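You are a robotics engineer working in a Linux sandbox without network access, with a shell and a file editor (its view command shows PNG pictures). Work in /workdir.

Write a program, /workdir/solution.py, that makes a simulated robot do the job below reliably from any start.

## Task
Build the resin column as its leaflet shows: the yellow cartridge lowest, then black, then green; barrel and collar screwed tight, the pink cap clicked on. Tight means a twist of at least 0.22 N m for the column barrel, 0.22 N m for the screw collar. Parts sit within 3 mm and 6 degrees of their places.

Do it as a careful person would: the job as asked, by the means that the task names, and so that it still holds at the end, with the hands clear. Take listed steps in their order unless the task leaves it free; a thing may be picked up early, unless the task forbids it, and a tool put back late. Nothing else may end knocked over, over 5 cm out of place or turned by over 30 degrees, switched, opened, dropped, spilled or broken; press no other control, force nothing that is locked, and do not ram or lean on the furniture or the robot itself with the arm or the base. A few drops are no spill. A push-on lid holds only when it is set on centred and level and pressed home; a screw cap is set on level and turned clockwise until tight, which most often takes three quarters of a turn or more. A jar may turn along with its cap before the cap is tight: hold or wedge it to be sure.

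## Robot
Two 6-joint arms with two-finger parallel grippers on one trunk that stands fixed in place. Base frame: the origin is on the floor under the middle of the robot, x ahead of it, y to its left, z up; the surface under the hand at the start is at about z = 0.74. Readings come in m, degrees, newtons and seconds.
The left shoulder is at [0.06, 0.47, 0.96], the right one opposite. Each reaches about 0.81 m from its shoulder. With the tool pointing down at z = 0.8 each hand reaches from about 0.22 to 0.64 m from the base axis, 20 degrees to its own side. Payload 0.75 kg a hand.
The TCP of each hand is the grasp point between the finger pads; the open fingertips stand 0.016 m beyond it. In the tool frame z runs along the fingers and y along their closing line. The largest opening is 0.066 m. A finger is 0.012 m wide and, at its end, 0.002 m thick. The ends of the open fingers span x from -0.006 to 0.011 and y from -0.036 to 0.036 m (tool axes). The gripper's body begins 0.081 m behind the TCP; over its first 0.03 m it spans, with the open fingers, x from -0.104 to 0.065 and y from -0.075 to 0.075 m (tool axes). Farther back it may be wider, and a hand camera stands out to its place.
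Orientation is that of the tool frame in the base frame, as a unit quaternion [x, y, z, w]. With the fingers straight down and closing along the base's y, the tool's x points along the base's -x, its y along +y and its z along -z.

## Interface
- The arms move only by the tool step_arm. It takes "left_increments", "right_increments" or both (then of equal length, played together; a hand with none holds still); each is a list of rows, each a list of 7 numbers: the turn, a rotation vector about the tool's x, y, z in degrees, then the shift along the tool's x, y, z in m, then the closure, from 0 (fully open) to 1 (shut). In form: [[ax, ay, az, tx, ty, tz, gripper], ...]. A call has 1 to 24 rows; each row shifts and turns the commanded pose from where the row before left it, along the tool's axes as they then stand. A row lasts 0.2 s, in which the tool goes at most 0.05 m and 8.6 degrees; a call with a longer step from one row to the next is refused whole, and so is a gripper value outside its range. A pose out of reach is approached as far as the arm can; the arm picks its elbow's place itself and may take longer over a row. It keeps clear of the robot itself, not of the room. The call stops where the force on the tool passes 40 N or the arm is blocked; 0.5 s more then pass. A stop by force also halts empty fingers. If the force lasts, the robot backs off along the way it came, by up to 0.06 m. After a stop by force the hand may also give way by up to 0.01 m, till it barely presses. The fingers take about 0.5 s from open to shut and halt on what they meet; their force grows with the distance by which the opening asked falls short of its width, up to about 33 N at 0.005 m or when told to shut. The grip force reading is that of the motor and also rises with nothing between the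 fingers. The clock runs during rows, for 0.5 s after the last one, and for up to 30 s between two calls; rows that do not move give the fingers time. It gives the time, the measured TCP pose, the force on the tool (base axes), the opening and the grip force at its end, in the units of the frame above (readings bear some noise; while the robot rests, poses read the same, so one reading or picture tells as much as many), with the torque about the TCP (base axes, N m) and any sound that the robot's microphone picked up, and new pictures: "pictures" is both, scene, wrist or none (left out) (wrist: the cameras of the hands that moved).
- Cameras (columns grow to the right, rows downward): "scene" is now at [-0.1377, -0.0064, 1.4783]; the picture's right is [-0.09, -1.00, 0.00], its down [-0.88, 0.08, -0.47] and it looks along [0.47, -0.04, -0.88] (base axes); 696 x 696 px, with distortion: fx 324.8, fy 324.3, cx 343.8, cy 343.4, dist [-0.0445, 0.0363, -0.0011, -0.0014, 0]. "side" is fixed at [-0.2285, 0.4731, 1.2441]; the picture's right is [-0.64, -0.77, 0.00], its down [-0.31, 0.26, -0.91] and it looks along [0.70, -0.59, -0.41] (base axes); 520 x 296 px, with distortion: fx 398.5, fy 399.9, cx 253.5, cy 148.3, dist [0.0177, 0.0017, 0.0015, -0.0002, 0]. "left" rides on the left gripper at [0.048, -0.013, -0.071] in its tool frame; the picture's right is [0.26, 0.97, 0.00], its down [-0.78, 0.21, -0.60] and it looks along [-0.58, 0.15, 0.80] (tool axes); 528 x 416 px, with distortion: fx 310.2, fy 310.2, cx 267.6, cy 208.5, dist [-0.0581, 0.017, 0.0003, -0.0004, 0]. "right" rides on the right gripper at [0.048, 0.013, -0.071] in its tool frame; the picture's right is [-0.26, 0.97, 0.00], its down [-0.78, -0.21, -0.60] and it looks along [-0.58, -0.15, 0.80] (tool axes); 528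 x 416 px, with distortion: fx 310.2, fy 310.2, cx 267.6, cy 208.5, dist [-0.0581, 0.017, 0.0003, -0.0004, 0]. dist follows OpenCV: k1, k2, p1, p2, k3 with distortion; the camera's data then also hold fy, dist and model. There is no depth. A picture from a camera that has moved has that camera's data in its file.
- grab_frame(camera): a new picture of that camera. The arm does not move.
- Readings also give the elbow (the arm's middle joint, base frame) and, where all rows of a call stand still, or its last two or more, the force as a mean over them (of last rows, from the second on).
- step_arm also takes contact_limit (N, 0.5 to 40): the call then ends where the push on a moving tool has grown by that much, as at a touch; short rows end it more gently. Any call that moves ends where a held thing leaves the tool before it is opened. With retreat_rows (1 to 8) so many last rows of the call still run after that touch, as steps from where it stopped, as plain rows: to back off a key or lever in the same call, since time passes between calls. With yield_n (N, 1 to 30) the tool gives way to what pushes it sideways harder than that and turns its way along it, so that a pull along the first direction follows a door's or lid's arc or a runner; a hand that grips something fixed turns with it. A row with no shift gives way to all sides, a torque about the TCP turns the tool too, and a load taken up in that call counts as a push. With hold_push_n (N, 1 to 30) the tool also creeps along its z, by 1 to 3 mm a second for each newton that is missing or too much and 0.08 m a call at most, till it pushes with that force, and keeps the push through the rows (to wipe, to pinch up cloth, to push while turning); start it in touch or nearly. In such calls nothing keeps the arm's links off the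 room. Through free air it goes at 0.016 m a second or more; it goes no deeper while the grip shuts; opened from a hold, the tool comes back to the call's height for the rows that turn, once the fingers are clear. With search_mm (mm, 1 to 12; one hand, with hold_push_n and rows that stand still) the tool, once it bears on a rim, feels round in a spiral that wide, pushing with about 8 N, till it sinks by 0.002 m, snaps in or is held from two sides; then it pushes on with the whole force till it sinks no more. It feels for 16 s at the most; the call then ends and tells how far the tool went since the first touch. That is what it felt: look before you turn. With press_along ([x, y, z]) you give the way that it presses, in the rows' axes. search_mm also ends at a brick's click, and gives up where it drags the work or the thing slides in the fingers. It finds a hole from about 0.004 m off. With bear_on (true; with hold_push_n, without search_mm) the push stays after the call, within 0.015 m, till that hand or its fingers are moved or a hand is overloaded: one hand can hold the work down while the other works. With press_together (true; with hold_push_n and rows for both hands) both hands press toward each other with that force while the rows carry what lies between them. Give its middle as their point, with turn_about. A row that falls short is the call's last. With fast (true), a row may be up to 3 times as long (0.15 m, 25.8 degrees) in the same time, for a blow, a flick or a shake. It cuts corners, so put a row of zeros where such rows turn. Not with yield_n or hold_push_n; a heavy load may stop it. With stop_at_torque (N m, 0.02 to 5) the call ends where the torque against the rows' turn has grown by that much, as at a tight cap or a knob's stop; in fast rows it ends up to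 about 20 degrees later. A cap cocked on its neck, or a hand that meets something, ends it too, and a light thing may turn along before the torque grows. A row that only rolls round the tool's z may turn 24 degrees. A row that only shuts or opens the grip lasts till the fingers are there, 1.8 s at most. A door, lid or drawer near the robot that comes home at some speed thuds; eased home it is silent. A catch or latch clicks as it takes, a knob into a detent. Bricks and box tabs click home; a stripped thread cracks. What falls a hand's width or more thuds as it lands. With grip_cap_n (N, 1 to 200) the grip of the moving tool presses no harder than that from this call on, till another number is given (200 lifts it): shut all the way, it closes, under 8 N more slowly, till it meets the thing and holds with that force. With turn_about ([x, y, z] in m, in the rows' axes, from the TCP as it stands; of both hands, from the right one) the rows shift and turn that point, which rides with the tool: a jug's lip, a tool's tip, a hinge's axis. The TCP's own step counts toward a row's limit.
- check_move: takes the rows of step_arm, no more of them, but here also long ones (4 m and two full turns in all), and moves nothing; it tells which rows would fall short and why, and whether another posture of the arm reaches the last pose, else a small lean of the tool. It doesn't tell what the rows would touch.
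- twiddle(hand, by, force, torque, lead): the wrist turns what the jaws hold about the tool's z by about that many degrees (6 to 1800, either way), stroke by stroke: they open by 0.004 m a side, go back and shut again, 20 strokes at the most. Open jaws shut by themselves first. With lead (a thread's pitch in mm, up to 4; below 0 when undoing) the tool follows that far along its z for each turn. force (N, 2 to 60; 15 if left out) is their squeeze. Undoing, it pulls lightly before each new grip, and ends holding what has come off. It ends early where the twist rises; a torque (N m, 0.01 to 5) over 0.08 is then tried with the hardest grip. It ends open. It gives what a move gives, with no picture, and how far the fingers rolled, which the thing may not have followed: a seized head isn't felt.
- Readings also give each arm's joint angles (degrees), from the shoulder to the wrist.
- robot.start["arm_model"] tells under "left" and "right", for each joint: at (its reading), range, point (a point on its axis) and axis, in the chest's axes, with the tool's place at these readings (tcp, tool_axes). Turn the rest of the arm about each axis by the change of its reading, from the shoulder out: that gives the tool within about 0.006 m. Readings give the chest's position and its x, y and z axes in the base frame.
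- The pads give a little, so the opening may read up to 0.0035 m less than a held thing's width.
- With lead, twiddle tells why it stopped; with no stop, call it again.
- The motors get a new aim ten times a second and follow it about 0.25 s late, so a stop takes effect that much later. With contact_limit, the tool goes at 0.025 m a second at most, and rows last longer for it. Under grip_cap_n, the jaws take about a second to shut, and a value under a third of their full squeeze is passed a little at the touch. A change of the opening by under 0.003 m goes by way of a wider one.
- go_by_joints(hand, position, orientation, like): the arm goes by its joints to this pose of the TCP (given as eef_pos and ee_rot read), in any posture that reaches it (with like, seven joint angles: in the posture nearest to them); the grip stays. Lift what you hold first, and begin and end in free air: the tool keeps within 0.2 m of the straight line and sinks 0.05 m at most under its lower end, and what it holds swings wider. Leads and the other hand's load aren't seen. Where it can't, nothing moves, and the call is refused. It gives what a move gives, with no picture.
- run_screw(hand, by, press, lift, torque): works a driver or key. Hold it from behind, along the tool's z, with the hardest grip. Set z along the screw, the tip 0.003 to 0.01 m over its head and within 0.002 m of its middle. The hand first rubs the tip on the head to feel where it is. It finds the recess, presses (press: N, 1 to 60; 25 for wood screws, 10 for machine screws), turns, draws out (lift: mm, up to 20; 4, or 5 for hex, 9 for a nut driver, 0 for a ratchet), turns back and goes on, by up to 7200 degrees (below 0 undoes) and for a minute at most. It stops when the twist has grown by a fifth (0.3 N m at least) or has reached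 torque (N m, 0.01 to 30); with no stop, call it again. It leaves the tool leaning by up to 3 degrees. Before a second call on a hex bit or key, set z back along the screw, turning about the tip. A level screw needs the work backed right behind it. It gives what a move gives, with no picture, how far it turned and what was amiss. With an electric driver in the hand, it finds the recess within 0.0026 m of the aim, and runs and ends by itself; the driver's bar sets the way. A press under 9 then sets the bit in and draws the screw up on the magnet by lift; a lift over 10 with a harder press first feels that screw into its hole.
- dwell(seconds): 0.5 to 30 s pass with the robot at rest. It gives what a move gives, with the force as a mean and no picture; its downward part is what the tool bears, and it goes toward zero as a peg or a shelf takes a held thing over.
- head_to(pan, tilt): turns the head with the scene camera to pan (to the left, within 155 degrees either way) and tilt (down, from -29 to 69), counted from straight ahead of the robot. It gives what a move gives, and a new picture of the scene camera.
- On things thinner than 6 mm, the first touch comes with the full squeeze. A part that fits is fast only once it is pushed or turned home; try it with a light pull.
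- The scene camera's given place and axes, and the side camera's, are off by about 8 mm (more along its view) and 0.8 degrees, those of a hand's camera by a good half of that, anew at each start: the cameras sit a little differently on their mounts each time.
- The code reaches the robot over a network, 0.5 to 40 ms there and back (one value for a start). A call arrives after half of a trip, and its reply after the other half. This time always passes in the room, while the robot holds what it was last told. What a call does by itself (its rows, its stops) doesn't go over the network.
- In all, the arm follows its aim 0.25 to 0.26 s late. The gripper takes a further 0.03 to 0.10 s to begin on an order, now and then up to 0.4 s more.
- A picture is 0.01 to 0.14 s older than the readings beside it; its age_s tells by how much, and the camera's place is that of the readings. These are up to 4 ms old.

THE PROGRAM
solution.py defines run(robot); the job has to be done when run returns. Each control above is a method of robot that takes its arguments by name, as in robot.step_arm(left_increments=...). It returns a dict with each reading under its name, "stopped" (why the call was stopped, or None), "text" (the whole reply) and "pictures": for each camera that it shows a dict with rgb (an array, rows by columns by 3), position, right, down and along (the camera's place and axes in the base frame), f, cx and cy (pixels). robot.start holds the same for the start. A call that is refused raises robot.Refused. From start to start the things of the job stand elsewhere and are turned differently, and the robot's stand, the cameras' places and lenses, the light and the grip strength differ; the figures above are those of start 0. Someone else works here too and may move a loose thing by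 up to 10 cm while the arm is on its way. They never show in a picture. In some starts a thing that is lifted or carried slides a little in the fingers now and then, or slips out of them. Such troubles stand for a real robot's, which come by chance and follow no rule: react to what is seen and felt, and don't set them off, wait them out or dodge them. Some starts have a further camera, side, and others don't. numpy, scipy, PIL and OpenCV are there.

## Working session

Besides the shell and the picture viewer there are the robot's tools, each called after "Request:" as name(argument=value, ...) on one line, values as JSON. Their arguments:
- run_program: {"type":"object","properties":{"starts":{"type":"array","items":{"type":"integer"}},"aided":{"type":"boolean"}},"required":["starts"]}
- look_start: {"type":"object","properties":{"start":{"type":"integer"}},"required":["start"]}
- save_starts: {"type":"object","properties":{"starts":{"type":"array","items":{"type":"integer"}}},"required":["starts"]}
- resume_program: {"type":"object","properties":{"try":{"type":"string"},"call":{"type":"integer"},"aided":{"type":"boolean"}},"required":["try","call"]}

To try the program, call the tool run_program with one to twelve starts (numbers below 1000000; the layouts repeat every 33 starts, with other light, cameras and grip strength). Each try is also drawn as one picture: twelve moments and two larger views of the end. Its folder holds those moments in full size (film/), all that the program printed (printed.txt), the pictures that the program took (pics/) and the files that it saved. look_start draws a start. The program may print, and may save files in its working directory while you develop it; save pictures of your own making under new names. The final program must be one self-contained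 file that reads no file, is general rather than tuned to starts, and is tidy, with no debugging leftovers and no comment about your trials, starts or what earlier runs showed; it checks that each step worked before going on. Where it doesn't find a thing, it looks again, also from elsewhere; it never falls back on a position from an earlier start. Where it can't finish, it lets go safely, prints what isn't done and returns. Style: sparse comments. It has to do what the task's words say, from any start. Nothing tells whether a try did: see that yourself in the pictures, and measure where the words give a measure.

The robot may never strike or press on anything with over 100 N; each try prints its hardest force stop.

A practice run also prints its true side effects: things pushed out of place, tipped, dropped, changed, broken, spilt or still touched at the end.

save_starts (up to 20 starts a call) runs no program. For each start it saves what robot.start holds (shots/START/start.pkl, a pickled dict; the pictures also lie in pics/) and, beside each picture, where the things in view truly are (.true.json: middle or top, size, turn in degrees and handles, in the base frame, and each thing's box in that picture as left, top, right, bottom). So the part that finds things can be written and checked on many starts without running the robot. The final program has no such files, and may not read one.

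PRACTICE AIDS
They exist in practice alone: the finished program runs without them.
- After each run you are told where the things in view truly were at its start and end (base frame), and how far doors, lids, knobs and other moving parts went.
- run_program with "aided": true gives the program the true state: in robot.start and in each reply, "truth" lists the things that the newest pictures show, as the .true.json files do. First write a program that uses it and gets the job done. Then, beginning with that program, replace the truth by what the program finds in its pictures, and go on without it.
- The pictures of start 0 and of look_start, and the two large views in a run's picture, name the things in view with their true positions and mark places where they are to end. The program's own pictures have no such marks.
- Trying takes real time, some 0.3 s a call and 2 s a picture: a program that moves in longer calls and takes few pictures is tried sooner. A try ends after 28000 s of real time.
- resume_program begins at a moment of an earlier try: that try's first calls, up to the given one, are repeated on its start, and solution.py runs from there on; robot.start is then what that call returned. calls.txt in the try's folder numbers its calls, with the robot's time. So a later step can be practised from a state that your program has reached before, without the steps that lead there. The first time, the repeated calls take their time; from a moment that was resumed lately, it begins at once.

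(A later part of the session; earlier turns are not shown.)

```bash
cd /workdir; ls; wc -l src/*.py; cat build.sh; cat src/i_job.py
```

```text
__pycache__
build.sh
data
dev
pics
runs
shots
solution.py
src
start0
summ.py
  105 src/a_geo.py
  162 src/b_shapes.py
  153 src/c_vision.py
  175 src/d_arm.py
   58 src/e_calib.py
  279 src/f_plan.py
  217 src/g_look.py
  168 src/h_scout.py
  376 src/i_job.py
 1693 total
#!/bin/bash
# build.sh [extra dev files]
cd /workdir; cat src/[a-y]_*.py "$@" > solution.py; python -m py_compile solution.py && wc -l solution.py


class Hand:
    """One part's way into the column, in one arm's fingers."""

    def __init__(self, job, part, move):
        self.room, self.scout, self.planner = job.room, job.scout, job.planner
        self.part, self.move, self.arm = part, move, move.arm
        self.axis = (self.room.axis if move.spot is None else move.spot) @ upright(0, move.turn)
        self.scout.use(self.arm)

    def goal(self, z, turn=0):
        """The tool's pose that has the held part on the axis, with its underside at z."""
        return self.axis @ upright(z, turn) @ inv(self.arm.grasp)

    @property
    def height(self):
        return (inv(self.axis) @ self.arm.pose @ self.arm.grasp)[2, 3]

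    @property
    def fingertips(self):
        """The height of the fingers' lowest corner over the held part's underside."""
        corners = [[x, side * self.arm.opening / 2, TIP] for x in (0, 6.7) for side in (-1, 1)]
        return put(inv(self.arm.grasp), corners)[:, 2].min()

    def seize(self, hold, opening):
        """Takes the part with the tool at this pose in its frame, looking at it twice on the way."""
        arm, part, views, expected = self.arm, self.part, [], self.part.centre
        for back in (45, 18):
            T = arm.within(part.pose @ hold @ upright(-back))
            views.append(arm.go(*([T] if views else self.room.route(arm, T)), speed=100 if views else 200, look=True))
            found = self.scout.finder.follow_up(part, views)
            if found.score < .11:
                part.sure = False
                raise Setback('the %s is not where it was' % part.name)
            part.pose = found.pose
            if np.linalg.norm(part.centre - expected) > 9:
                raise Setback('the %s has moved' % part.name)
            arm.spread(opening)
        T = part.pose @ hold
        if part.thin:  # a little deeper where there is air under it
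            on_column = self.room.off_axis(part.centre) < 25
            support = self.room.foot[2, 3] + part.mouth if on_column else self.room.floor(part.centre)
            T = frame(max(-.7, support - part.pose[2, 3]) * UP) @ T
        part.failed_grasps.append((arm, T))
        arm.go(T @ upright(-3), T, speed=40)
        arm.settle([0, 0, TIP], put(T, [0, 0, TIP]), 1.2, .5 if part.thin else 1)
        if (span(arm.pose, T) > [4, 5]).any():
            raise Setback('the hand does not get to the %s' % part.name)
        arm.held, arm.grasp = part, inv(arm.pose) @ part.pose
        arm.shut(part.force)
        self.check_hold()
        part.delivered, part.failed_grasps = self.room.off_axis(part.centre) < 25, []

    def pick(self):
        arm, part = self.arm, self.part
        self.seize(part.hold(self.move.azimuth, self.move.tilt), part.opening)
        arm.grasp = arm.grasp @ upright(0, self.move.azimuth)
        arm.grasp[1, 3] -= put(arm.grasp, part.height * UP)[1]
        if not part.turned:
            self.gauge(arm.go(arm.within(frame(25 * UP) @ arm.pose), speed=60, look=True))

    def check_hold(self):
        if not self.arm.gripping:
            raise Setback('the %s is not in the fingers' % self.part.name)

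    def gauge(self, picture):
        """Measures how the held part sits in the fingers, where it may slide or swing; tells how far it has."""
        self.check_hold()
        before, shape = self.arm.grasp, self.part.shape
        near = fit(shape, [picture], before, [1, 1, .7, 1, 1, .01], camera=picture.mount)
        pinch = upright(self.part.height)
        roll = 6 if self.part.thin else 1
        slips = [[x, 0, z, 0, 0, 0] for x, z in product((-3, 0, 3), (-6, -3, 0))]
        swings = [[0, 0, 0, a, b, 0] for a, b in ((0, -12), (0, 12), (-roll, 0), (roll, 0))]
        far = best(fit(shape, [picture], before @ pinch @ step(x) @ inv(pinch), [4, .7, 4, roll, 8, .01],
                       camera=picture.mount) for x in slips + swings)
        found = far if far.score > near.score + .08 else near
        if found.score < .3:
            raise Setback('the %s has shifted in the fingers' % self.part.name)
        self.arm.grasp = found.pose
        return span(before, found.pose)[0]

    def vantage(self, z):
        """The goal at this height, drawn back till the camera has the column's mouth in view."""
        for back in range(0, 100, 10):
            T = frame(-back * self.axis[:3, 0]) @ self.goal(z)
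            _, down, depth = put(inv(T @ self.arm.mount) @ self.axis, self.part.mouth * UP)
            if down / depth > -.55:
                break
        return T

    def align(self, high, low):
        """Brings the held part over the column, measuring both with the same camera."""
        arm, foot, views = self.arm, self.room.foot, []
        shape = self.scout.column(2 if self.part.name == 'luer cap' else 1)
        if not self.room.roomy(arm, self.goal(low)):
            raise Setback('the %s sits askew in the fingers' % self.part.name)
        for _ in range(2):
            way = [self.goal(high), self.goal(low)] if views else self.room.route(arm, self.vantage(high))
            views.append(arm.go(*way, speed=40 if views else 140, look=True))
            self.gauge(views[-1])
            agreement, foot = fit(shape, views, foot, [1.5, 1.5, .3, .05, .05, .3], (5, 3, 2), prior=self.room.foot)
            if agreement < .2:
                raise Setback('the column is not where it was')
            self.axis = frame(foot[:3, 3]) @ upright(0, self.move.turn)

    def hover(self, z, level):
        """Holds the part still over the column, and again if it has slid on the way."""
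        for _ in range(3):
            self.arm.go(self.goal(z), speed=25)
            self.arm.settle(self.arm.grasp[:3, 3], put(self.axis, z * UP), level, .8)
            if self.gauge(self.arm.wait(look=True)) < .6:
                return

    def enter(self, mouth):
        """Sets the held part on the mouth and stirs it there, pressing lightly, till it sinks in."""
        for _ in range(3):
            self.hover(mouth + 1.5, .8)
            for radius, push in ((0, 3), (1, 3), (2, 4)):
                ring = circle(radius, 0, 10)[0] if radius else []
                picture = self.arm.follow([frame(d) @ self.goal(mouth - 1.5) for d in [0 * UP, *ring, 0 * UP]],
                                          push=push, look=True)
                self.gauge(picture)
                if self.height < mouth - 2.5:
                    return
            self.gauge(self.arm.go(self.goal(mouth + 4), speed=25, look=True))
        raise Setback('the %s does not go in' % self.part.name)

    def sink(self, z):
        """Lowers the held part along the column's axis, as far as z or as it goes."""
        while self.height > z + 1:
            aim = max(z, self.height - 6)
            self.arm.go(self.goal(aim), speed=15)
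            if aim == z or self.height > aim + 2.5:
                return

    def swing(self, start, end, force):
        """Opens, goes round the part from one (azimuth, tilt) to another and grips it there."""
        arm, part, z = self.arm, self.part, self.part.level()
        arm.spread(part.width + 12)
        grips = [start, start, *np.linspace(start, end, int(abs(np.subtract(end, start)).max() / 10) + 2)]
        poses = [self.axis @ upright(z + 1.5) @ part.hold(*grip) for grip in grips]
        arm.follow(poses)
        arm.settle([0, 0, TIP], put(poses[-1], [0, 0, TIP]), 2, 2)
        arm.grasp = inv(arm.pose) @ self.axis @ upright(z, end[0])
        arm.shut(force)
        self.check_hold()

    def screw(self):
        """Turns the part home in strokes, gripping so lightly that the fingers slip before the foot turns."""
        arm, part, move = self.arm, self.part, self.move
        azimuth, tilt = self.planner.firm_grip(arm, part)
        firm, light, grip = (azimuth - move.turn, tilt), 450 / part.width, None
        while part.turned < 2 * RUN_DOWN:
            if grip:
                self.swing(grip, (0, move.tilt), light)
            else:
                arm.shut(light)
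            sweep = int(np.clip(RUN_DOWN - part.turned, 30, move.sweep))
            angles = np.linspace(0, sweep, sweep // 6 + 1)[1:]
            arm.follow([self.goal(part.level(a), -a) for a in angles], push=3)
            part.turned += sweep
            grip = (-sweep, move.tilt)
            for _ in range(4 * (part.turned >= RUN_DOWN or arm.roll_torque < -.1)):
                self.swing(grip, firm, 33)
                grip, (torque, gave) = firm, self.twist()
                part.fast = torque > .3 and gave < 3
                if part.fast:
                    return
                if torque < .08:
                    break
        raise Setback('the %s does not get tight' % part.name)

    def twist(self):
        """Twists with a set torque, pressing down so that the foot stays; tells the torque met and the turn."""
        arm, before = self.arm, self.arm.pose
        for twist in (.3, .45, .45, .45):
            lead = arm.strain(arm.q, [0, 0, TIP], 9, twist)
            arm.play([arm.q + lead / 2] + [arm.q + lead] * 3)
            torque = -arm.roll_torque
            if twist > .3 and torque < .08:
                break
        gave = abs(unstep(inv(before) @ arm.pose)[5])
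        arm.play([arm.q] * 2)
        return torque, gave

    def click(self):
        """Presses the cap down, harder and harder, till it is heard to take."""
        arm, part = self.arm, self.part
        for push in (4, 8, 12, 17, 22, 28):
            if arm.latched or not -4 < self.height - part.seat < (6 if push < 10 else 3):
                break
            if push == 8:
                arm.shut(33)
            arm.play([arm.q + arm.strain(arm.q, arm.grasp[:3, 3], push)] * 3)
        if not arm.latched:
            raise Setback('the cap does not click')
        arm.play([arm.q + arm.strain(arm.q, arm.grasp[:3, 3], 5)] * 2)
        arm.let_go()
        part.fast = arm.latched

    def insert(self):
        part = self.part
        if part.name == 'screw collar':
            self.align(200, 180)
            self.enter(167)
        else:
            self.align(part.mouth + 14, part.mouth + 4)
        if part.thin:
            self.hover(part.mouth + max(.8, .6 - self.fingertips), .4)
        elif part.name == 'column barrel':
            self.hover(part.mouth + 1, .7)
        else:
            self.enter(part.mouth)
            self.sink(part.seat + 3 if part.screwed else max(part.seat, BARREL_TOP + 1 - self.fingertips))

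    def assemble(self):
        self.arm.latched, self.part.delivered = False, True
        if not self.part.turned:
            self.insert()
        if self.part.name == 'luer cap':
            return self.click()
        if self.part.screwed:
            self.screw()
        self.arm.let_go()

    def set_down(self):
        arm = self.arm
        self.gauge(arm.go(*self.room.route(arm, frame(12 * UP) @ self.goal(0)), speed=140, look=True))
        arm.go(frame(.5 * UP) @ self.goal(0), speed=20)
        arm.let_go()
        self.scout.place(self.part, self.move.spot)


def persist(action, tries=4):
    for _ in range(tries - 1):
        try:
            return action()
        except Setback as setback:
            print(setback)
    return action()


class Job:
    def __init__(self, robot):
        self.arms = [Arm(robot, name) for name in ('right', 'left')]
        self.parts = [Part(name) for name in SEATS]
        self.room = Room(self.parts)
        self.planner = Planner(self.arms, self.room)
        self.scout = Scout(robot, self.arms, self.room)

    def put_away(self, arm):
        """Stands a held part on a free spot, as it hangs in the fingers."""
        part = arm.held
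        arm.go(arm.within(frame(30 * UP) @ arm.pose), speed=40)
        spots = self.planner.spots(self.room.posts([part]))
        T = arm.pose @ arm.grasp
        lowest = np.r_[put(T, part.shape.middle)[:2], put(T, part.shape.rims)[:, 2].min()]
        options = [frame(spot + UP, rot([0, 0, turn])) @ frame(-lowest) @ arm.pose
                   for spot in spots for turn in range(-60, 61, 20)]
        B = min(options, key=lambda B: self.room.cost(arm, B, part.opening, self.room.posts([part])))
        arm.go(*self.room.route(arm, arm.within(frame(12 * UP) @ B)), speed=140)
        arm.go(arm.within(B), speed=20)

    def back_off(self):
        """After a setback: leaves the fingers empty and clear, and the part at rest."""
        for arm in self.arms:
            if arm.held and arm.gripping and not (arm.held.turned or arm.held.fast):
                try:
                    self.put_away(arm)
                except Setback as setback:
                    print(setback)
            if arm.held:
                arm.let_go()

    def check(self, part):
        """Looks whether a part that was let go at the column has taken its place."""
        T = self.scout.inspect(part)
        if T is None or tilt_of(T) > 5 or part.turned > RUN_DOWN and T[2, 3] > part.seat + 3:
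            part.turned, part.fast = 0, False
        part.turned = min(part.turned, RUN_DOWN)
        if T is not None:
            seated = np.linalg.norm(T[:3, 3] - part.seat * UP) < 2.5 and tilt_of(T) < 5
            part.fitted = seated and (part.fast or not (part.screwed or part.name == 'luer cap'))
            self.scout.place(part, self.room.axis @ (upright(part.seat) if part.fitted else T))

    def fetch(self, part):
        """Gets a part out of an awkward place, or else takes away what stands next to it."""
        pinch = self.planner.any_pinch(part)
        if pinch is None:
            part.sure = False
            near = [p for p in self.parts if p.sure and not p.fitted and np.linalg.norm(p.centre - part.centre) < 110]
            for other in sorted(near, key=lambda p: np.linalg.norm(p.centre - part.centre) - p.shape.height / 2):
                if self.planner.plan(other, aside=True):
                    return self.carry(other, aside=True)
            raise Setback('the %s is out of reach' % part.name)
        arm, T = pinch
        Hand(self, part, NO_MOVE._replace(arm=arm, turn=0)).seize(inv(part.pose) @ T, part.opening - 2)
        self.put_away(arm)
        arm.let_go()

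    def carry(self, part, **options):
        """One move of the part: into the column or to a better spot."""
        if not part.sure:
            self.scout.locate(part)
        move = self.planner.plan(part, **options)
        if move is None:
            return self.fetch(part)
        hand = Hand(self, part, move._replace(azimuth=move.turn) if part.turned else move)
        hand.pick()
        if move.spot is None:
            hand.assemble()
        else:
            hand.set_down()

    def install(self, part):
        troubled = False
        for _ in range(12):
            try:
                if part.delivered and not part.sure:
                    self.check(part)
                elif troubled:
                    self.scout.face_column(part)
                if part.fitted:
                    return
                troubled = False
                self.carry(part)
            except Setback as setback:
                print(setback)
                troubled = True
                self.back_off()
        raise Missing('the %s does not take its place' % part.name)

    def clear_way(self, part):
        """Moves a part that the grown column would shield from both hands."""
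        for _ in range(3):
            try:
                if not part.sure:
                    self.scout.locate(part)
                if self.planner.plan(part, tall=True):
                    return
                self.carry(part, aside=True)
            except Setback as setback:
                print(setback)
                self.back_off()

    def assemble(self):
        for i, part in enumerate(self.parts):
            if part.name == 'column barrel' and not part.fitted:
                for later in self.parts[i + 1:]:
                    self.clear_way(later)
            self.install(part)

    def build(self):
        for arm in self.arms:
            arm.anchor()
        for stage in (self.scout.get_bearings, self.scout.take_stock):
            persist(stage)
        self.assemble()

    def withdraw(self):
        self.back_off()
        if self.scout.active:
            self.scout.park(self.scout.active)


def run(robot):
    job = Job(robot)
    for stage in (job.build, job.withdraw):
        try:
            stage()
        except (Setback, Missing, robot.Refused) as trouble:
            print('Stopping:', trouble)
    missing = [part.name for part in job.parts if not part.fitted]
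    print('Not fitted: ' + ', '.join(missing) if missing else 'The column is built.')
```

```bash
cd /workdir; cat src/g_look.py src/h_scout.py
```

```text
CELL = 2.5


def plane(T, xs, ys):
    return put(T, np.stack(np.meshgrid(np.arange(*xs, CELL), np.arange(*ys, CELL), [0], indexing='ij'), -1)[:, :, 0])


def stencil(reach):
    k = np.arange(-int(reach / CELL) - 2, int(reach / CELL) + 3) * CELL
    return np.meshgrid(k, k, indexing='ij')


def average(image, weights):
    return cv2.filter2D(image.astype(np.float32), -1, (weights / weights.sum()).astype(np.float32))


def ring_votes(rgb, radius):
    a, b = stencil(radius)
    r = np.hypot(a, b) + 1e-6
    ring = np.exp(-((r - radius) / CELL) ** 2)
    kernels = np.array([(b / r) ** 2 - .3, 2 * a * b / r ** 2, (a / r) ** 2 - .3]) * ring / ring.sum()
    return sum(cv2.filter2D(s, -1, k.astype(np.float32)) for s, k in zip(slopes(rgb, .7), kernels))


def peaks(score, grid, count):
    score, spots = score.copy(), []
    for _ in range(count):
        spots.append(grid[np.unravel_index(score.argmax(), score.shape)])
        score[np.linalg.norm(grid[..., :2] - spots[-1][:2], axis=-1) < 20] = -1
    return spots


def apart(points, distance):
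    kept = []
    for point in points:
        if all(np.linalg.norm((point - other)[:2]) > distance for other in kept):
            kept.append(point)
    return kept


def find_foot(picture, around, reach, shape=FOOT):
    """The foot within reach of a point: a dark square with a bright ring over it."""
    grid = plane(frame(around), (-reach - 100, reach + 100), (-reach - 100, reach + 100))
    plate, rim = (np.log(picture.sample(picture.pixels(put(inv(picture.pose), grid + z * UP))[0]).mean(2) + 6)
                  for z in (PLATE_TOP, RIM))
    r = np.hypot(*stencil(95))
    dark = average(plate, abs(r - 85) < 8) - average(plate, abs(r - 46) < 6)
    bright = average(rim, abs(r - 22) < 3) - average(rim, abs(r - 31) < 3)
    inside = picture.shows(put(inv(picture.pose), grid + RIM * UP))[1] & (np.linalg.norm(grid - around, axis=-1) < reach)
    return best(fit(shape, [picture], frame(spot, rot([0, 0, yaw])), [8, 8, 2, .1, .1, 8], (5, 3, 2))
                for spot in peaks((bright + dark.clip(None, .3)) * inside, grid, 4) for yaw in range(-36, 46, 12))


def board_grey(pictures, board):
    grid, samples = plane(board, (-150, 90), (-250, 250))[::4, ::4].reshape(-1, 3), []
    for picture in pictures:
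        uv, ok = picture.shows(put(inv(picture.pose), grid))
        samples.append(picture.sample(uv[None])[0, ok])
    return np.median(np.concatenate(samples), 0)


def likeness(part, T, views, others):
    """How well the colours of the part at T match the pictures, from 0 to 1."""
    points, normals = part.shape.skin
    lid = np.isin(points[:, 2], (0, part.shape.height)) & (part.shape is CARTRIDGE)
    sums = np.zeros((2, 2))
    for picture in views:
        C = inv(picture.pose) @ T
        eye = inv(C)[:3, 3]
        uv, ok = picture.shows(put(C, points), others=others)
        ok &= ((unit(eye - points) * normals).sum(1) > .25) & ~part.shape.hides(points + .1 * normals, eye, 0)
        match = np.where(lid, picture.painted(uv[None], 'white')[0], picture.painted(uv[None], part.paint)[0])
        sums += [[match[ok & kind].sum(), (ok & kind).sum()] for kind in (~lid, lid)]
    return ((sums[:, 0] + [.5, 4]) / (sums[:, 1] + [3, 4])).prod()


def overflow(part, T, views):
    """The share of the silhouette round which the part's colour goes on."""
    shares = [0]
    for picture in views:
        uv, ok = picture.pixels(put(inv(picture.pose) @ T, part.shape.rims))
        if ok.all():
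            hull = cv2.convexHull(uv.astype(np.float32))[:, 0]
            sides = np.roll(hull, -1, 0) - hull
            outside = hull + sides / 2 + 2.5 * unit(sides)[:, ::-1] * [1, -1]
            shares.append(np.average(picture.painted(outside[None], part.paint)[0], weights=np.hypot(*sides.T)))
    return sum(shares) / max(1, len(shares) - 1)


def marked(shape, T, views):
    """The weight of evidence that the shape's marks are where the pose puts them."""
    total = 0
    for picture, (light, dark, contrast) in product(views, shape.marks):
        C, tones, ok = inv(picture.pose) @ T, [], True
        eye = inv(C)[:3, 3]
        for r, z in (light, dark):
            points = circle(r, z, 16)[0]
            normals = circle(1, 0, 16)[0] if 0 < z < shape.height else np.sign(z - 1) * UP
            uv, shown = picture.shows(put(C, points))
            ok &= shown & ((unit(eye - points) * normals).sum(1) > .3)
            tones.append(picture.sample(uv[None], picture.tones)[0, :, 2])
        total += ((tones[0] - tones[1]) / contrast - .5).clip(-.5, .5)[ok].sum()
    return total


class Finder:
    """Finds loose parts in pictures of the hand cameras."""

    def __init__(self, room):
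        self.room = room

    def others(self, part, point):
        near = [(p.shape, p.pose) for p in self.room.parts
                if p is not part and p.pose is not None and not p.thin and np.linalg.norm(p.centre - point) < 150]
        return [(PEDESTAL, self.room.foot)] + near

    def candidates(self, part, views, near=None):
        """Places where the part's colour shows, and places where its top edge does."""
        grid = plane(self.room.board, (-260, 170), (-400, 400))
        grid[..., 2] = self.room.floor(grid) + 5 * part.thin
        radius, height = part.shape.rings[0]
        r, size = np.hypot(*stencil(radius + 20)), part.shape.radius
        votes, weights = np.zeros((2, 2, *grid.shape[:2]))
        for picture, (k, z) in product(views, enumerate((min(height / 2, 15), height))):
            uv, ok = picture.shows(put(inv(picture.pose), grid + z * UP), others=[(PEDESTAL, self.room.foot)])
            weight = average(ok, r < size + 3) ** 2
            if k:
                vote = ring_votes(picture.sample(uv), radius)
            else:
                paint = picture.painted(uv, part.paint) * ok
                vote = average(paint, r < size) - 2.5 * average(paint, abs(r - size - 14) < 4)
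            votes[k] += weight * vote
            weights[k] += weight
        taken = self.room.posts([part])
        free = (np.linalg.norm(grid[..., None, :2] - taken[:, :2], axis=-1) > taken[:, 2]).all(-1)
        x, y, _ = np.moveaxis(put(inv(self.room.board), grid), -1, 0)
        usual = (abs(x + 50) < 185) & (abs(y) < 270)
        likely = np.where(usual, 1, .4) if near is None else np.linalg.norm((grid - near)[..., :2], axis=-1) < 35
        return [peaks(score * free * likely, grid, 4) for score in votes / (weights + .7)]

    def rested(self, part, point, R):
        T = frame(point, R) @ frame(-part.shape.middle)
        return frame((self.room.floor(point) - put(T, part.shape.rims)[:, 2].min()) * UP) @ T

    def match(self, part, views, T, bands=(8, 5, 3, 2), sway=15, rise=6):
        others = self.others(part, T[:3, 3])
        agreement, T = fit(part.shape, views, T, [6, 6, rise, sway, sway, .01], bands, others)
        rims = put(T, part.shape.rims)
        afloat, sunk = ((rims[:, 2] - self.room.floor(rims, margin)).min() for margin in (4, -4))
        afloat *= self.room.off_axis(T[:3, 3]) > 25
        resting = np.exp(-(max(afloat - 3 - 10 * part.thin, -sunk - 3, 0) / 5) ** 2)
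        colours = np.sqrt(likeness(part, T, views, others)) * (1 - overflow(part, T, views) * (part.paint != 'clear'))
        return Match(agreement * colours * resting, T)

    def seeing(self, views, point):
        probes = point + circle(15, 15, 8)[0]
        return [p for p in views if p.shows(put(inv(p.pose), probes))[1].sum() >= 4][-5:]

    def standing(self, part, views, point):
        views = self.seeing(views, point)
        return best(self.match(part, views, frame(lift * UP) @ self.rested(part, point, np.eye(3)), sway=.1)
                    for lift in [0, 10][:1 + part.thin])

    def any_way(self, part, views, point, nudges=20):
        """The best of all ways to lie, lean or stand near the point."""
        views, shape = self.seeing(views, point), part.shape
        if not views:
            return best([])
        band = int(np.clip(2600 / np.linalg.norm(views[-1].pose[:3, 3] - point), 6, 18))
        bands = (band, band // 2, 4)
        axes = [(0, 0), (0, 180), *product(range(0, 360, 45), (25, 55, 120)), *product(range(0, 360, 30), [90])]
        rough = [self.match(part, views[-3:], self.rested(part, point, rot([0, 0, yaw]) @ rot([0, tilt, 0])), bands)
                 for yaw, tilt in axes]
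        found = best(self.match(part, views, m.pose, (6, 3, 2)) for m in sorted(rough, key=lambda m: -m.score)[:6])
        for nudge in np.random.default_rng(1).normal(size=(nudges, 6)) * [2.5, 2.5, 2, 15, 15, 0]:
            found = best([found, self.match(part, views, frame(nudge[:3]) @ shape.turned(found.pose, nudge[3:]), (9, 5, 2))])
        ends = [found.pose, shape.turned(found.pose, [0, 180, 0])]
        if shape.marks:
            return self.match(part, views, max(ends, key=lambda T: marked(shape, T, views)), (3, 2))
        if part.thin or shape is CARTRIDGE:
            outward = unit(point - self.room.foot[:3, 3])  # a part that has toppled off the board points away from it
            return found._replace(pose=max(ends, key=lambda T: T[:3, 2] @ (3 * UP + outward)))
        return found

    def closely(self, part, views, point):
        """The part's pose near a point, from close pictures."""
        spots = [spots[0] for spots in self.candidates(part, views, point)]
        found = best(self.any_way(part, views, spot) for spot in apart([*spots, point], 3))
        if found.pose is not None:
            found = best([found, self.any_way(part, views, put(found.pose, part.shape.middle))])
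        return found

    def follow_up(self, part, views):
        """The part's pose in the pictures taken on the way to it."""
        picture, middle = views[-1], part.shape.middle
        eye = picture.pose[:3, 3]
        ray = put(picture.pose @ picture.shift(part.shape, inv(picture.pose) @ part.pose, 25), middle) - eye
        shifted = frame(eye + ray * (part.centre[2] - eye[2]) / ray[2] - part.centre) @ part.pose
        sway, rise = (.3, 1.5) if tilt_of(part.pose) < 1 else (2, 3)
        rise *= min(1, part.shape.radius / 20)
        return best(self.match(part, views, T, (6, 3, 2), sway, rise) for T in (part.pose, shifted))

    @property
    def casing(self):
        return [(PEDESTAL, self.room.foot)] + [(p.shape, p.pose) for p in self.room.parts if p.fitted and p.outer]

    def mounted(self, part, picture, T):
        """The part's pose near T, on the column."""
        agreement, T = fit(part.shape, [picture], T, [.7, .7, 3, 4, 4, .01], (4, 2), self.casing)
        veiled = .12 * (part.shape is CARTRIDGE)  # the barrel's wall pales the colours
        return Match(agreement * np.sqrt(likeness(part, T, [picture], self.casing) + veiled), T)

    def dropped_in(self, part, picture, T):
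        """Whether a disc's colour shows at T, inside the column, and no higher up."""
        return likeness(part, T, [picture], self.casing) > .3 and overflow(part, T, [picture]) < .15


# Views of the foot: distance, swing, tilt and roll. Views of the board: x, y (to the arm's side), swing and tilt.
FOOT_VIEWS = [(260, 0, 0, 0), (150, 0, 5, 0), (150, 40, 20, 0), (150, 0, 15, 70), (150, 0, 30, 0), (150, -40, 20, 0),
              (150, 0, 15, -70)]
SURVEY = [(-30, 150, 0, -15), (-200, 70, 0, -5), (-160, 180, 50, -20), (-160, 240, 0, -5)]
WIDER_SURVEY = [(60, 60, 0, 10), (-170, 0, 30, 10), (-150, 340, 0, -15), (50, 280, 0, 0)]
PLAINEST_FIRST = ['red', 'blue', 'yellow', 'green', 'pink', 'black', 'cream', 'clear', 'white']


class Scout:
    """Takes the hand cameras round: calibrates them, finds the parts and checks the column."""

    def __init__(self, robot, arms, room):
        self.robot, self.arms, self.room = robot, arms, room
        self.finder = Finder(room)
        self.active, self.overview = None, []

    def park(self, arm):
        T = frame([330, arm.side * 400, 1030], lean(-15 * arm.side, 10))
        arm.go(*([T] if self.room.foot is None else self.room.route(arm, T)), speed=220)

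    def use(self, arm):
        if self.active not in (None, arm):
            self.park(self.active)
        self.active = arm

    def nearest(self, point):
        return min(self.arms, key=lambda arm: np.linalg.norm(point - SHOULDER[arm.name]) - 120 * (arm is self.active))

    def view(self, arm, target, distance, swing=0, tilt=0, roll=0):
        """A hand camera's picture of the target, from as near to the asked side as the arm gets."""
        self.use(arm)
        posts, balls = self.room.posts(), hand_spheres(FULL_OPENING)
        strays = [part for part in self.room.parts if not part.sure]
        for farther, more in sorted(product(range(0, 300, 10), range(0, 60, 5)), key=lambda c: c[0] + 4 * c[1]):
            R = lean(bearing(arm.name, target) + swing, min(tilt + more, 35)) @ rot([0, 0, roll])
            C = frame(R=R) @ arm.mount
            T = frame(target - C[:3, :3] @ [0, -.2, 1] * (distance + farther) - C[:3, 3], R)
            if (stretch(arm.name, T) < 588 and allowed(arm.joints(T))
                    and min(self.room.clearance(arm, T, balls, posts, strays)[:2]) > 20):
                return arm.go(*self.room.route(arm, T), speed=200, look=True)
        return arm.wait(look=True)

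    def survey(self, arm, views):
        return [self.view(arm, put(self.room.board, [x, arm.side * y, 0]), 300, arm.side * swing, tilt)
                for x, y, swing, tilt in views]

    def spot_foot(self):
        found = best([])
        for pan, tilt in ((0, 50), (-20, 42), (20, 42), (0, 60)):
            picture = Picture(self.robot.head_to(pan=pan, tilt=tilt)['pictures']['scene'])
            found = best([found, find_foot(picture, np.array([520, 0, TABLE + BOARD]), 330)])
            if found.score > .75:
                break
        return frame([*found.pose[:2, 3], TABLE + BOARD], rot([0, 0, unstep(found.pose)[5]]))

    def calibrate(self, arm, calibration):
        """Shows the arm's camera its own fingers and then the foot; tells whether the sightings agree."""
        self.use(arm)
        picture = arm.go(frame([560, arm.side * 330, 1130], lean(-10 * arm.side, 55)), speed=220, look=True)
        calibration.add(picture, picture.fingers, 30)
        picture = arm.open(36, look=True)
        calibration.add(picture, picture.fingers, 30)
        arm.spread()
        pictures = []
        for view in FOOT_VIEWS:
            pictures.append(self.view(arm, put(self.room.foot, [0, 0, 45]), *view))
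            calibration.add(pictures[-1], FOOT, (80, 50, 50, 15)[min(calibration.count(arm), 3)])
            self.room.foot = self.room.board = calibration.foot
            if len(pictures) - calibration.count(arm) > 2:
                return False
        self.overview += pictures[:1] + self.survey(arm, SURVEY)
        return calibration.count(arm, fingers=True) > 0

    def get_bearings(self):
        for arm in self.arms:
            arm.errors = np.zeros(12)
            self.park(arm)
        self.room.foot = self.room.board = self.spot_foot()
        calibration, self.active, self.overview = Calibration(self.arms, self.room.foot), None, []
        if not all(self.calibrate(arm, calibration) for arm in self.arms):
            raise Setback("the column's foot is not to be found")
        for arm in self.arms:
            arm.grey = board_grey([picture for picture in self.overview if picture.arm is arm], self.room.board)

    def take_stock(self):
        parts = sorted(self.room.parts, key=lambda part: (PLAINEST_FIRST.index(part.paint), -part.shape.radius))
        for part in parts:
            spots = np.concatenate(self.finder.candidates(part, self.overview))
            found = best(self.finder.standing(part, self.overview, spot) for spot in spots)
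            if found.score > .45 and self.room.flat(found.pose, part.shape.radius + 4):
                self.place(part, found.pose)
        for part in sorted(parts, key=lambda part: part.shape.height < 50):
            if not part.sure:
                self.locate(part)
        self.room.rails = np.array([[*part.centre[:2], 25] for part in parts if part.thin])

    def place(self, part, T):
        if tilt_of(T) < 4:
            T = frame(T[:3, 3])
        rims = put(T, part.shape.rims)
        sunk = (self.room.floor(rims, -4) - rims[:, 2]).max()
        part.pose, part.sure = frame(max(sunk, 0) * UP) @ levelled(T), True

    def searches(self, part):
        """Ever wider sets of pictures to look for a part in."""
        if part.pose is None:
            yield self.overview
        else:
            spot, part.pose = np.r_[part.centre[:2], self.room.board[2, 3]], None
            arm = self.nearest(spot)
            yield [self.view(arm, spot, 280, swing, -15) for swing in (-30, 30)]
        for views in (SURVEY, WIDER_SURVEY, SURVEY):
            arms = sorted(self.arms, key=lambda arm: arm is not self.active)
            yield [picture for arm in arms for picture in self.survey(arm, views)]

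    def locate(self, part):
        found = best([])
        for views, credible in zip(self.searches(part), (.22, .2, .17, .15)):
            spots = apart(np.concatenate(self.finder.candidates(part, views)), 10)
            guesses = sorted((self.finder.any_way(part, views, spot, 0) for spot in spots), key=lambda m: -m.score)
            for spot in apart([put(m.pose, part.shape.middle) for m in guesses if m.score > .08], 25)[:3]:
                arm = self.nearest(spot)
                close = [self.view(arm, spot, 140, swing, tilt) for swing, tilt in ((-50, 0), (0, -25), (50, 0))]
                found = best([found, self.finder.closely(part, close, spot)])
                if found.score > .3:
                    break
            if found.score > credible:
                return self.place(part, found.pose)
        part.lost += 1
        raise (Setback if part.lost < 3 else Missing)('the %s is not to be found' % part.name)

    def column(self, count=3):
        """The outside of the column so far, or of its topmost parts."""
        layers = [(FOOT, 0)] + [(part.shape, part.seat) for part in self.room.parts if part.fitted and part.outer]
        return (Foot if len(layers) <= count else Shape).stack(layers[-count:])

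    def face_column(self, part, swing=0):
        """A picture of the part's place in the column, and the foot's pose as that picture has it."""
        arm, shape = self.nearest(self.room.foot[:3, 3]), self.column(4)
        height = part.seat + min(part.shape.height, 60) * (.5 if part.outer else 1)
        for _ in range(3):
            foot = self.room.foot
            picture = self.view(arm, put(foot, height * UP), 160, swing, -15 if part.thin else 15)
            shifted = picture.pose @ picture.shift(shape, inv(picture.pose) @ foot, 25)
            found = best(fit(shape, [picture], T, [5, 5, .3, .05, .05, 3], prior=foot) for T in (foot, shifted))
            if found.score > .35:
                if span(foot, found.pose)[0] > 2:
                    self.room.move_foot(found.pose)
                return picture, found.pose
            found = find_foot(self.view(arm, put(foot, 45 * UP), 330, tilt=-10), foot[:3, 3], 130, self.column(4))
            if found.score > .5:
                self.room.move_foot(found.pose)
        raise Setback('the column is not where it was')

    def inspect(self, part):
        """The part's pose in or on the column, from the foot's axis; None if it is not there."""
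        for swing in (0, 30, -30):
            picture, foot = self.face_column(part, swing)
            axis = frame(foot[:3, 3])
            if part.thin and self.finder.dropped_in(part, picture, axis @ upright(part.seat)):
                return upright(part.seat)
            heights = np.arange(part.mouth - 6 if part.thin else part.seat, part.mouth + 4, 3)
            found = best(self.finder.mounted(part, picture, axis @ upright(z)) for z in heights)
            if found.score > .19:
                return inv(axis) @ found.pose
        return None
```

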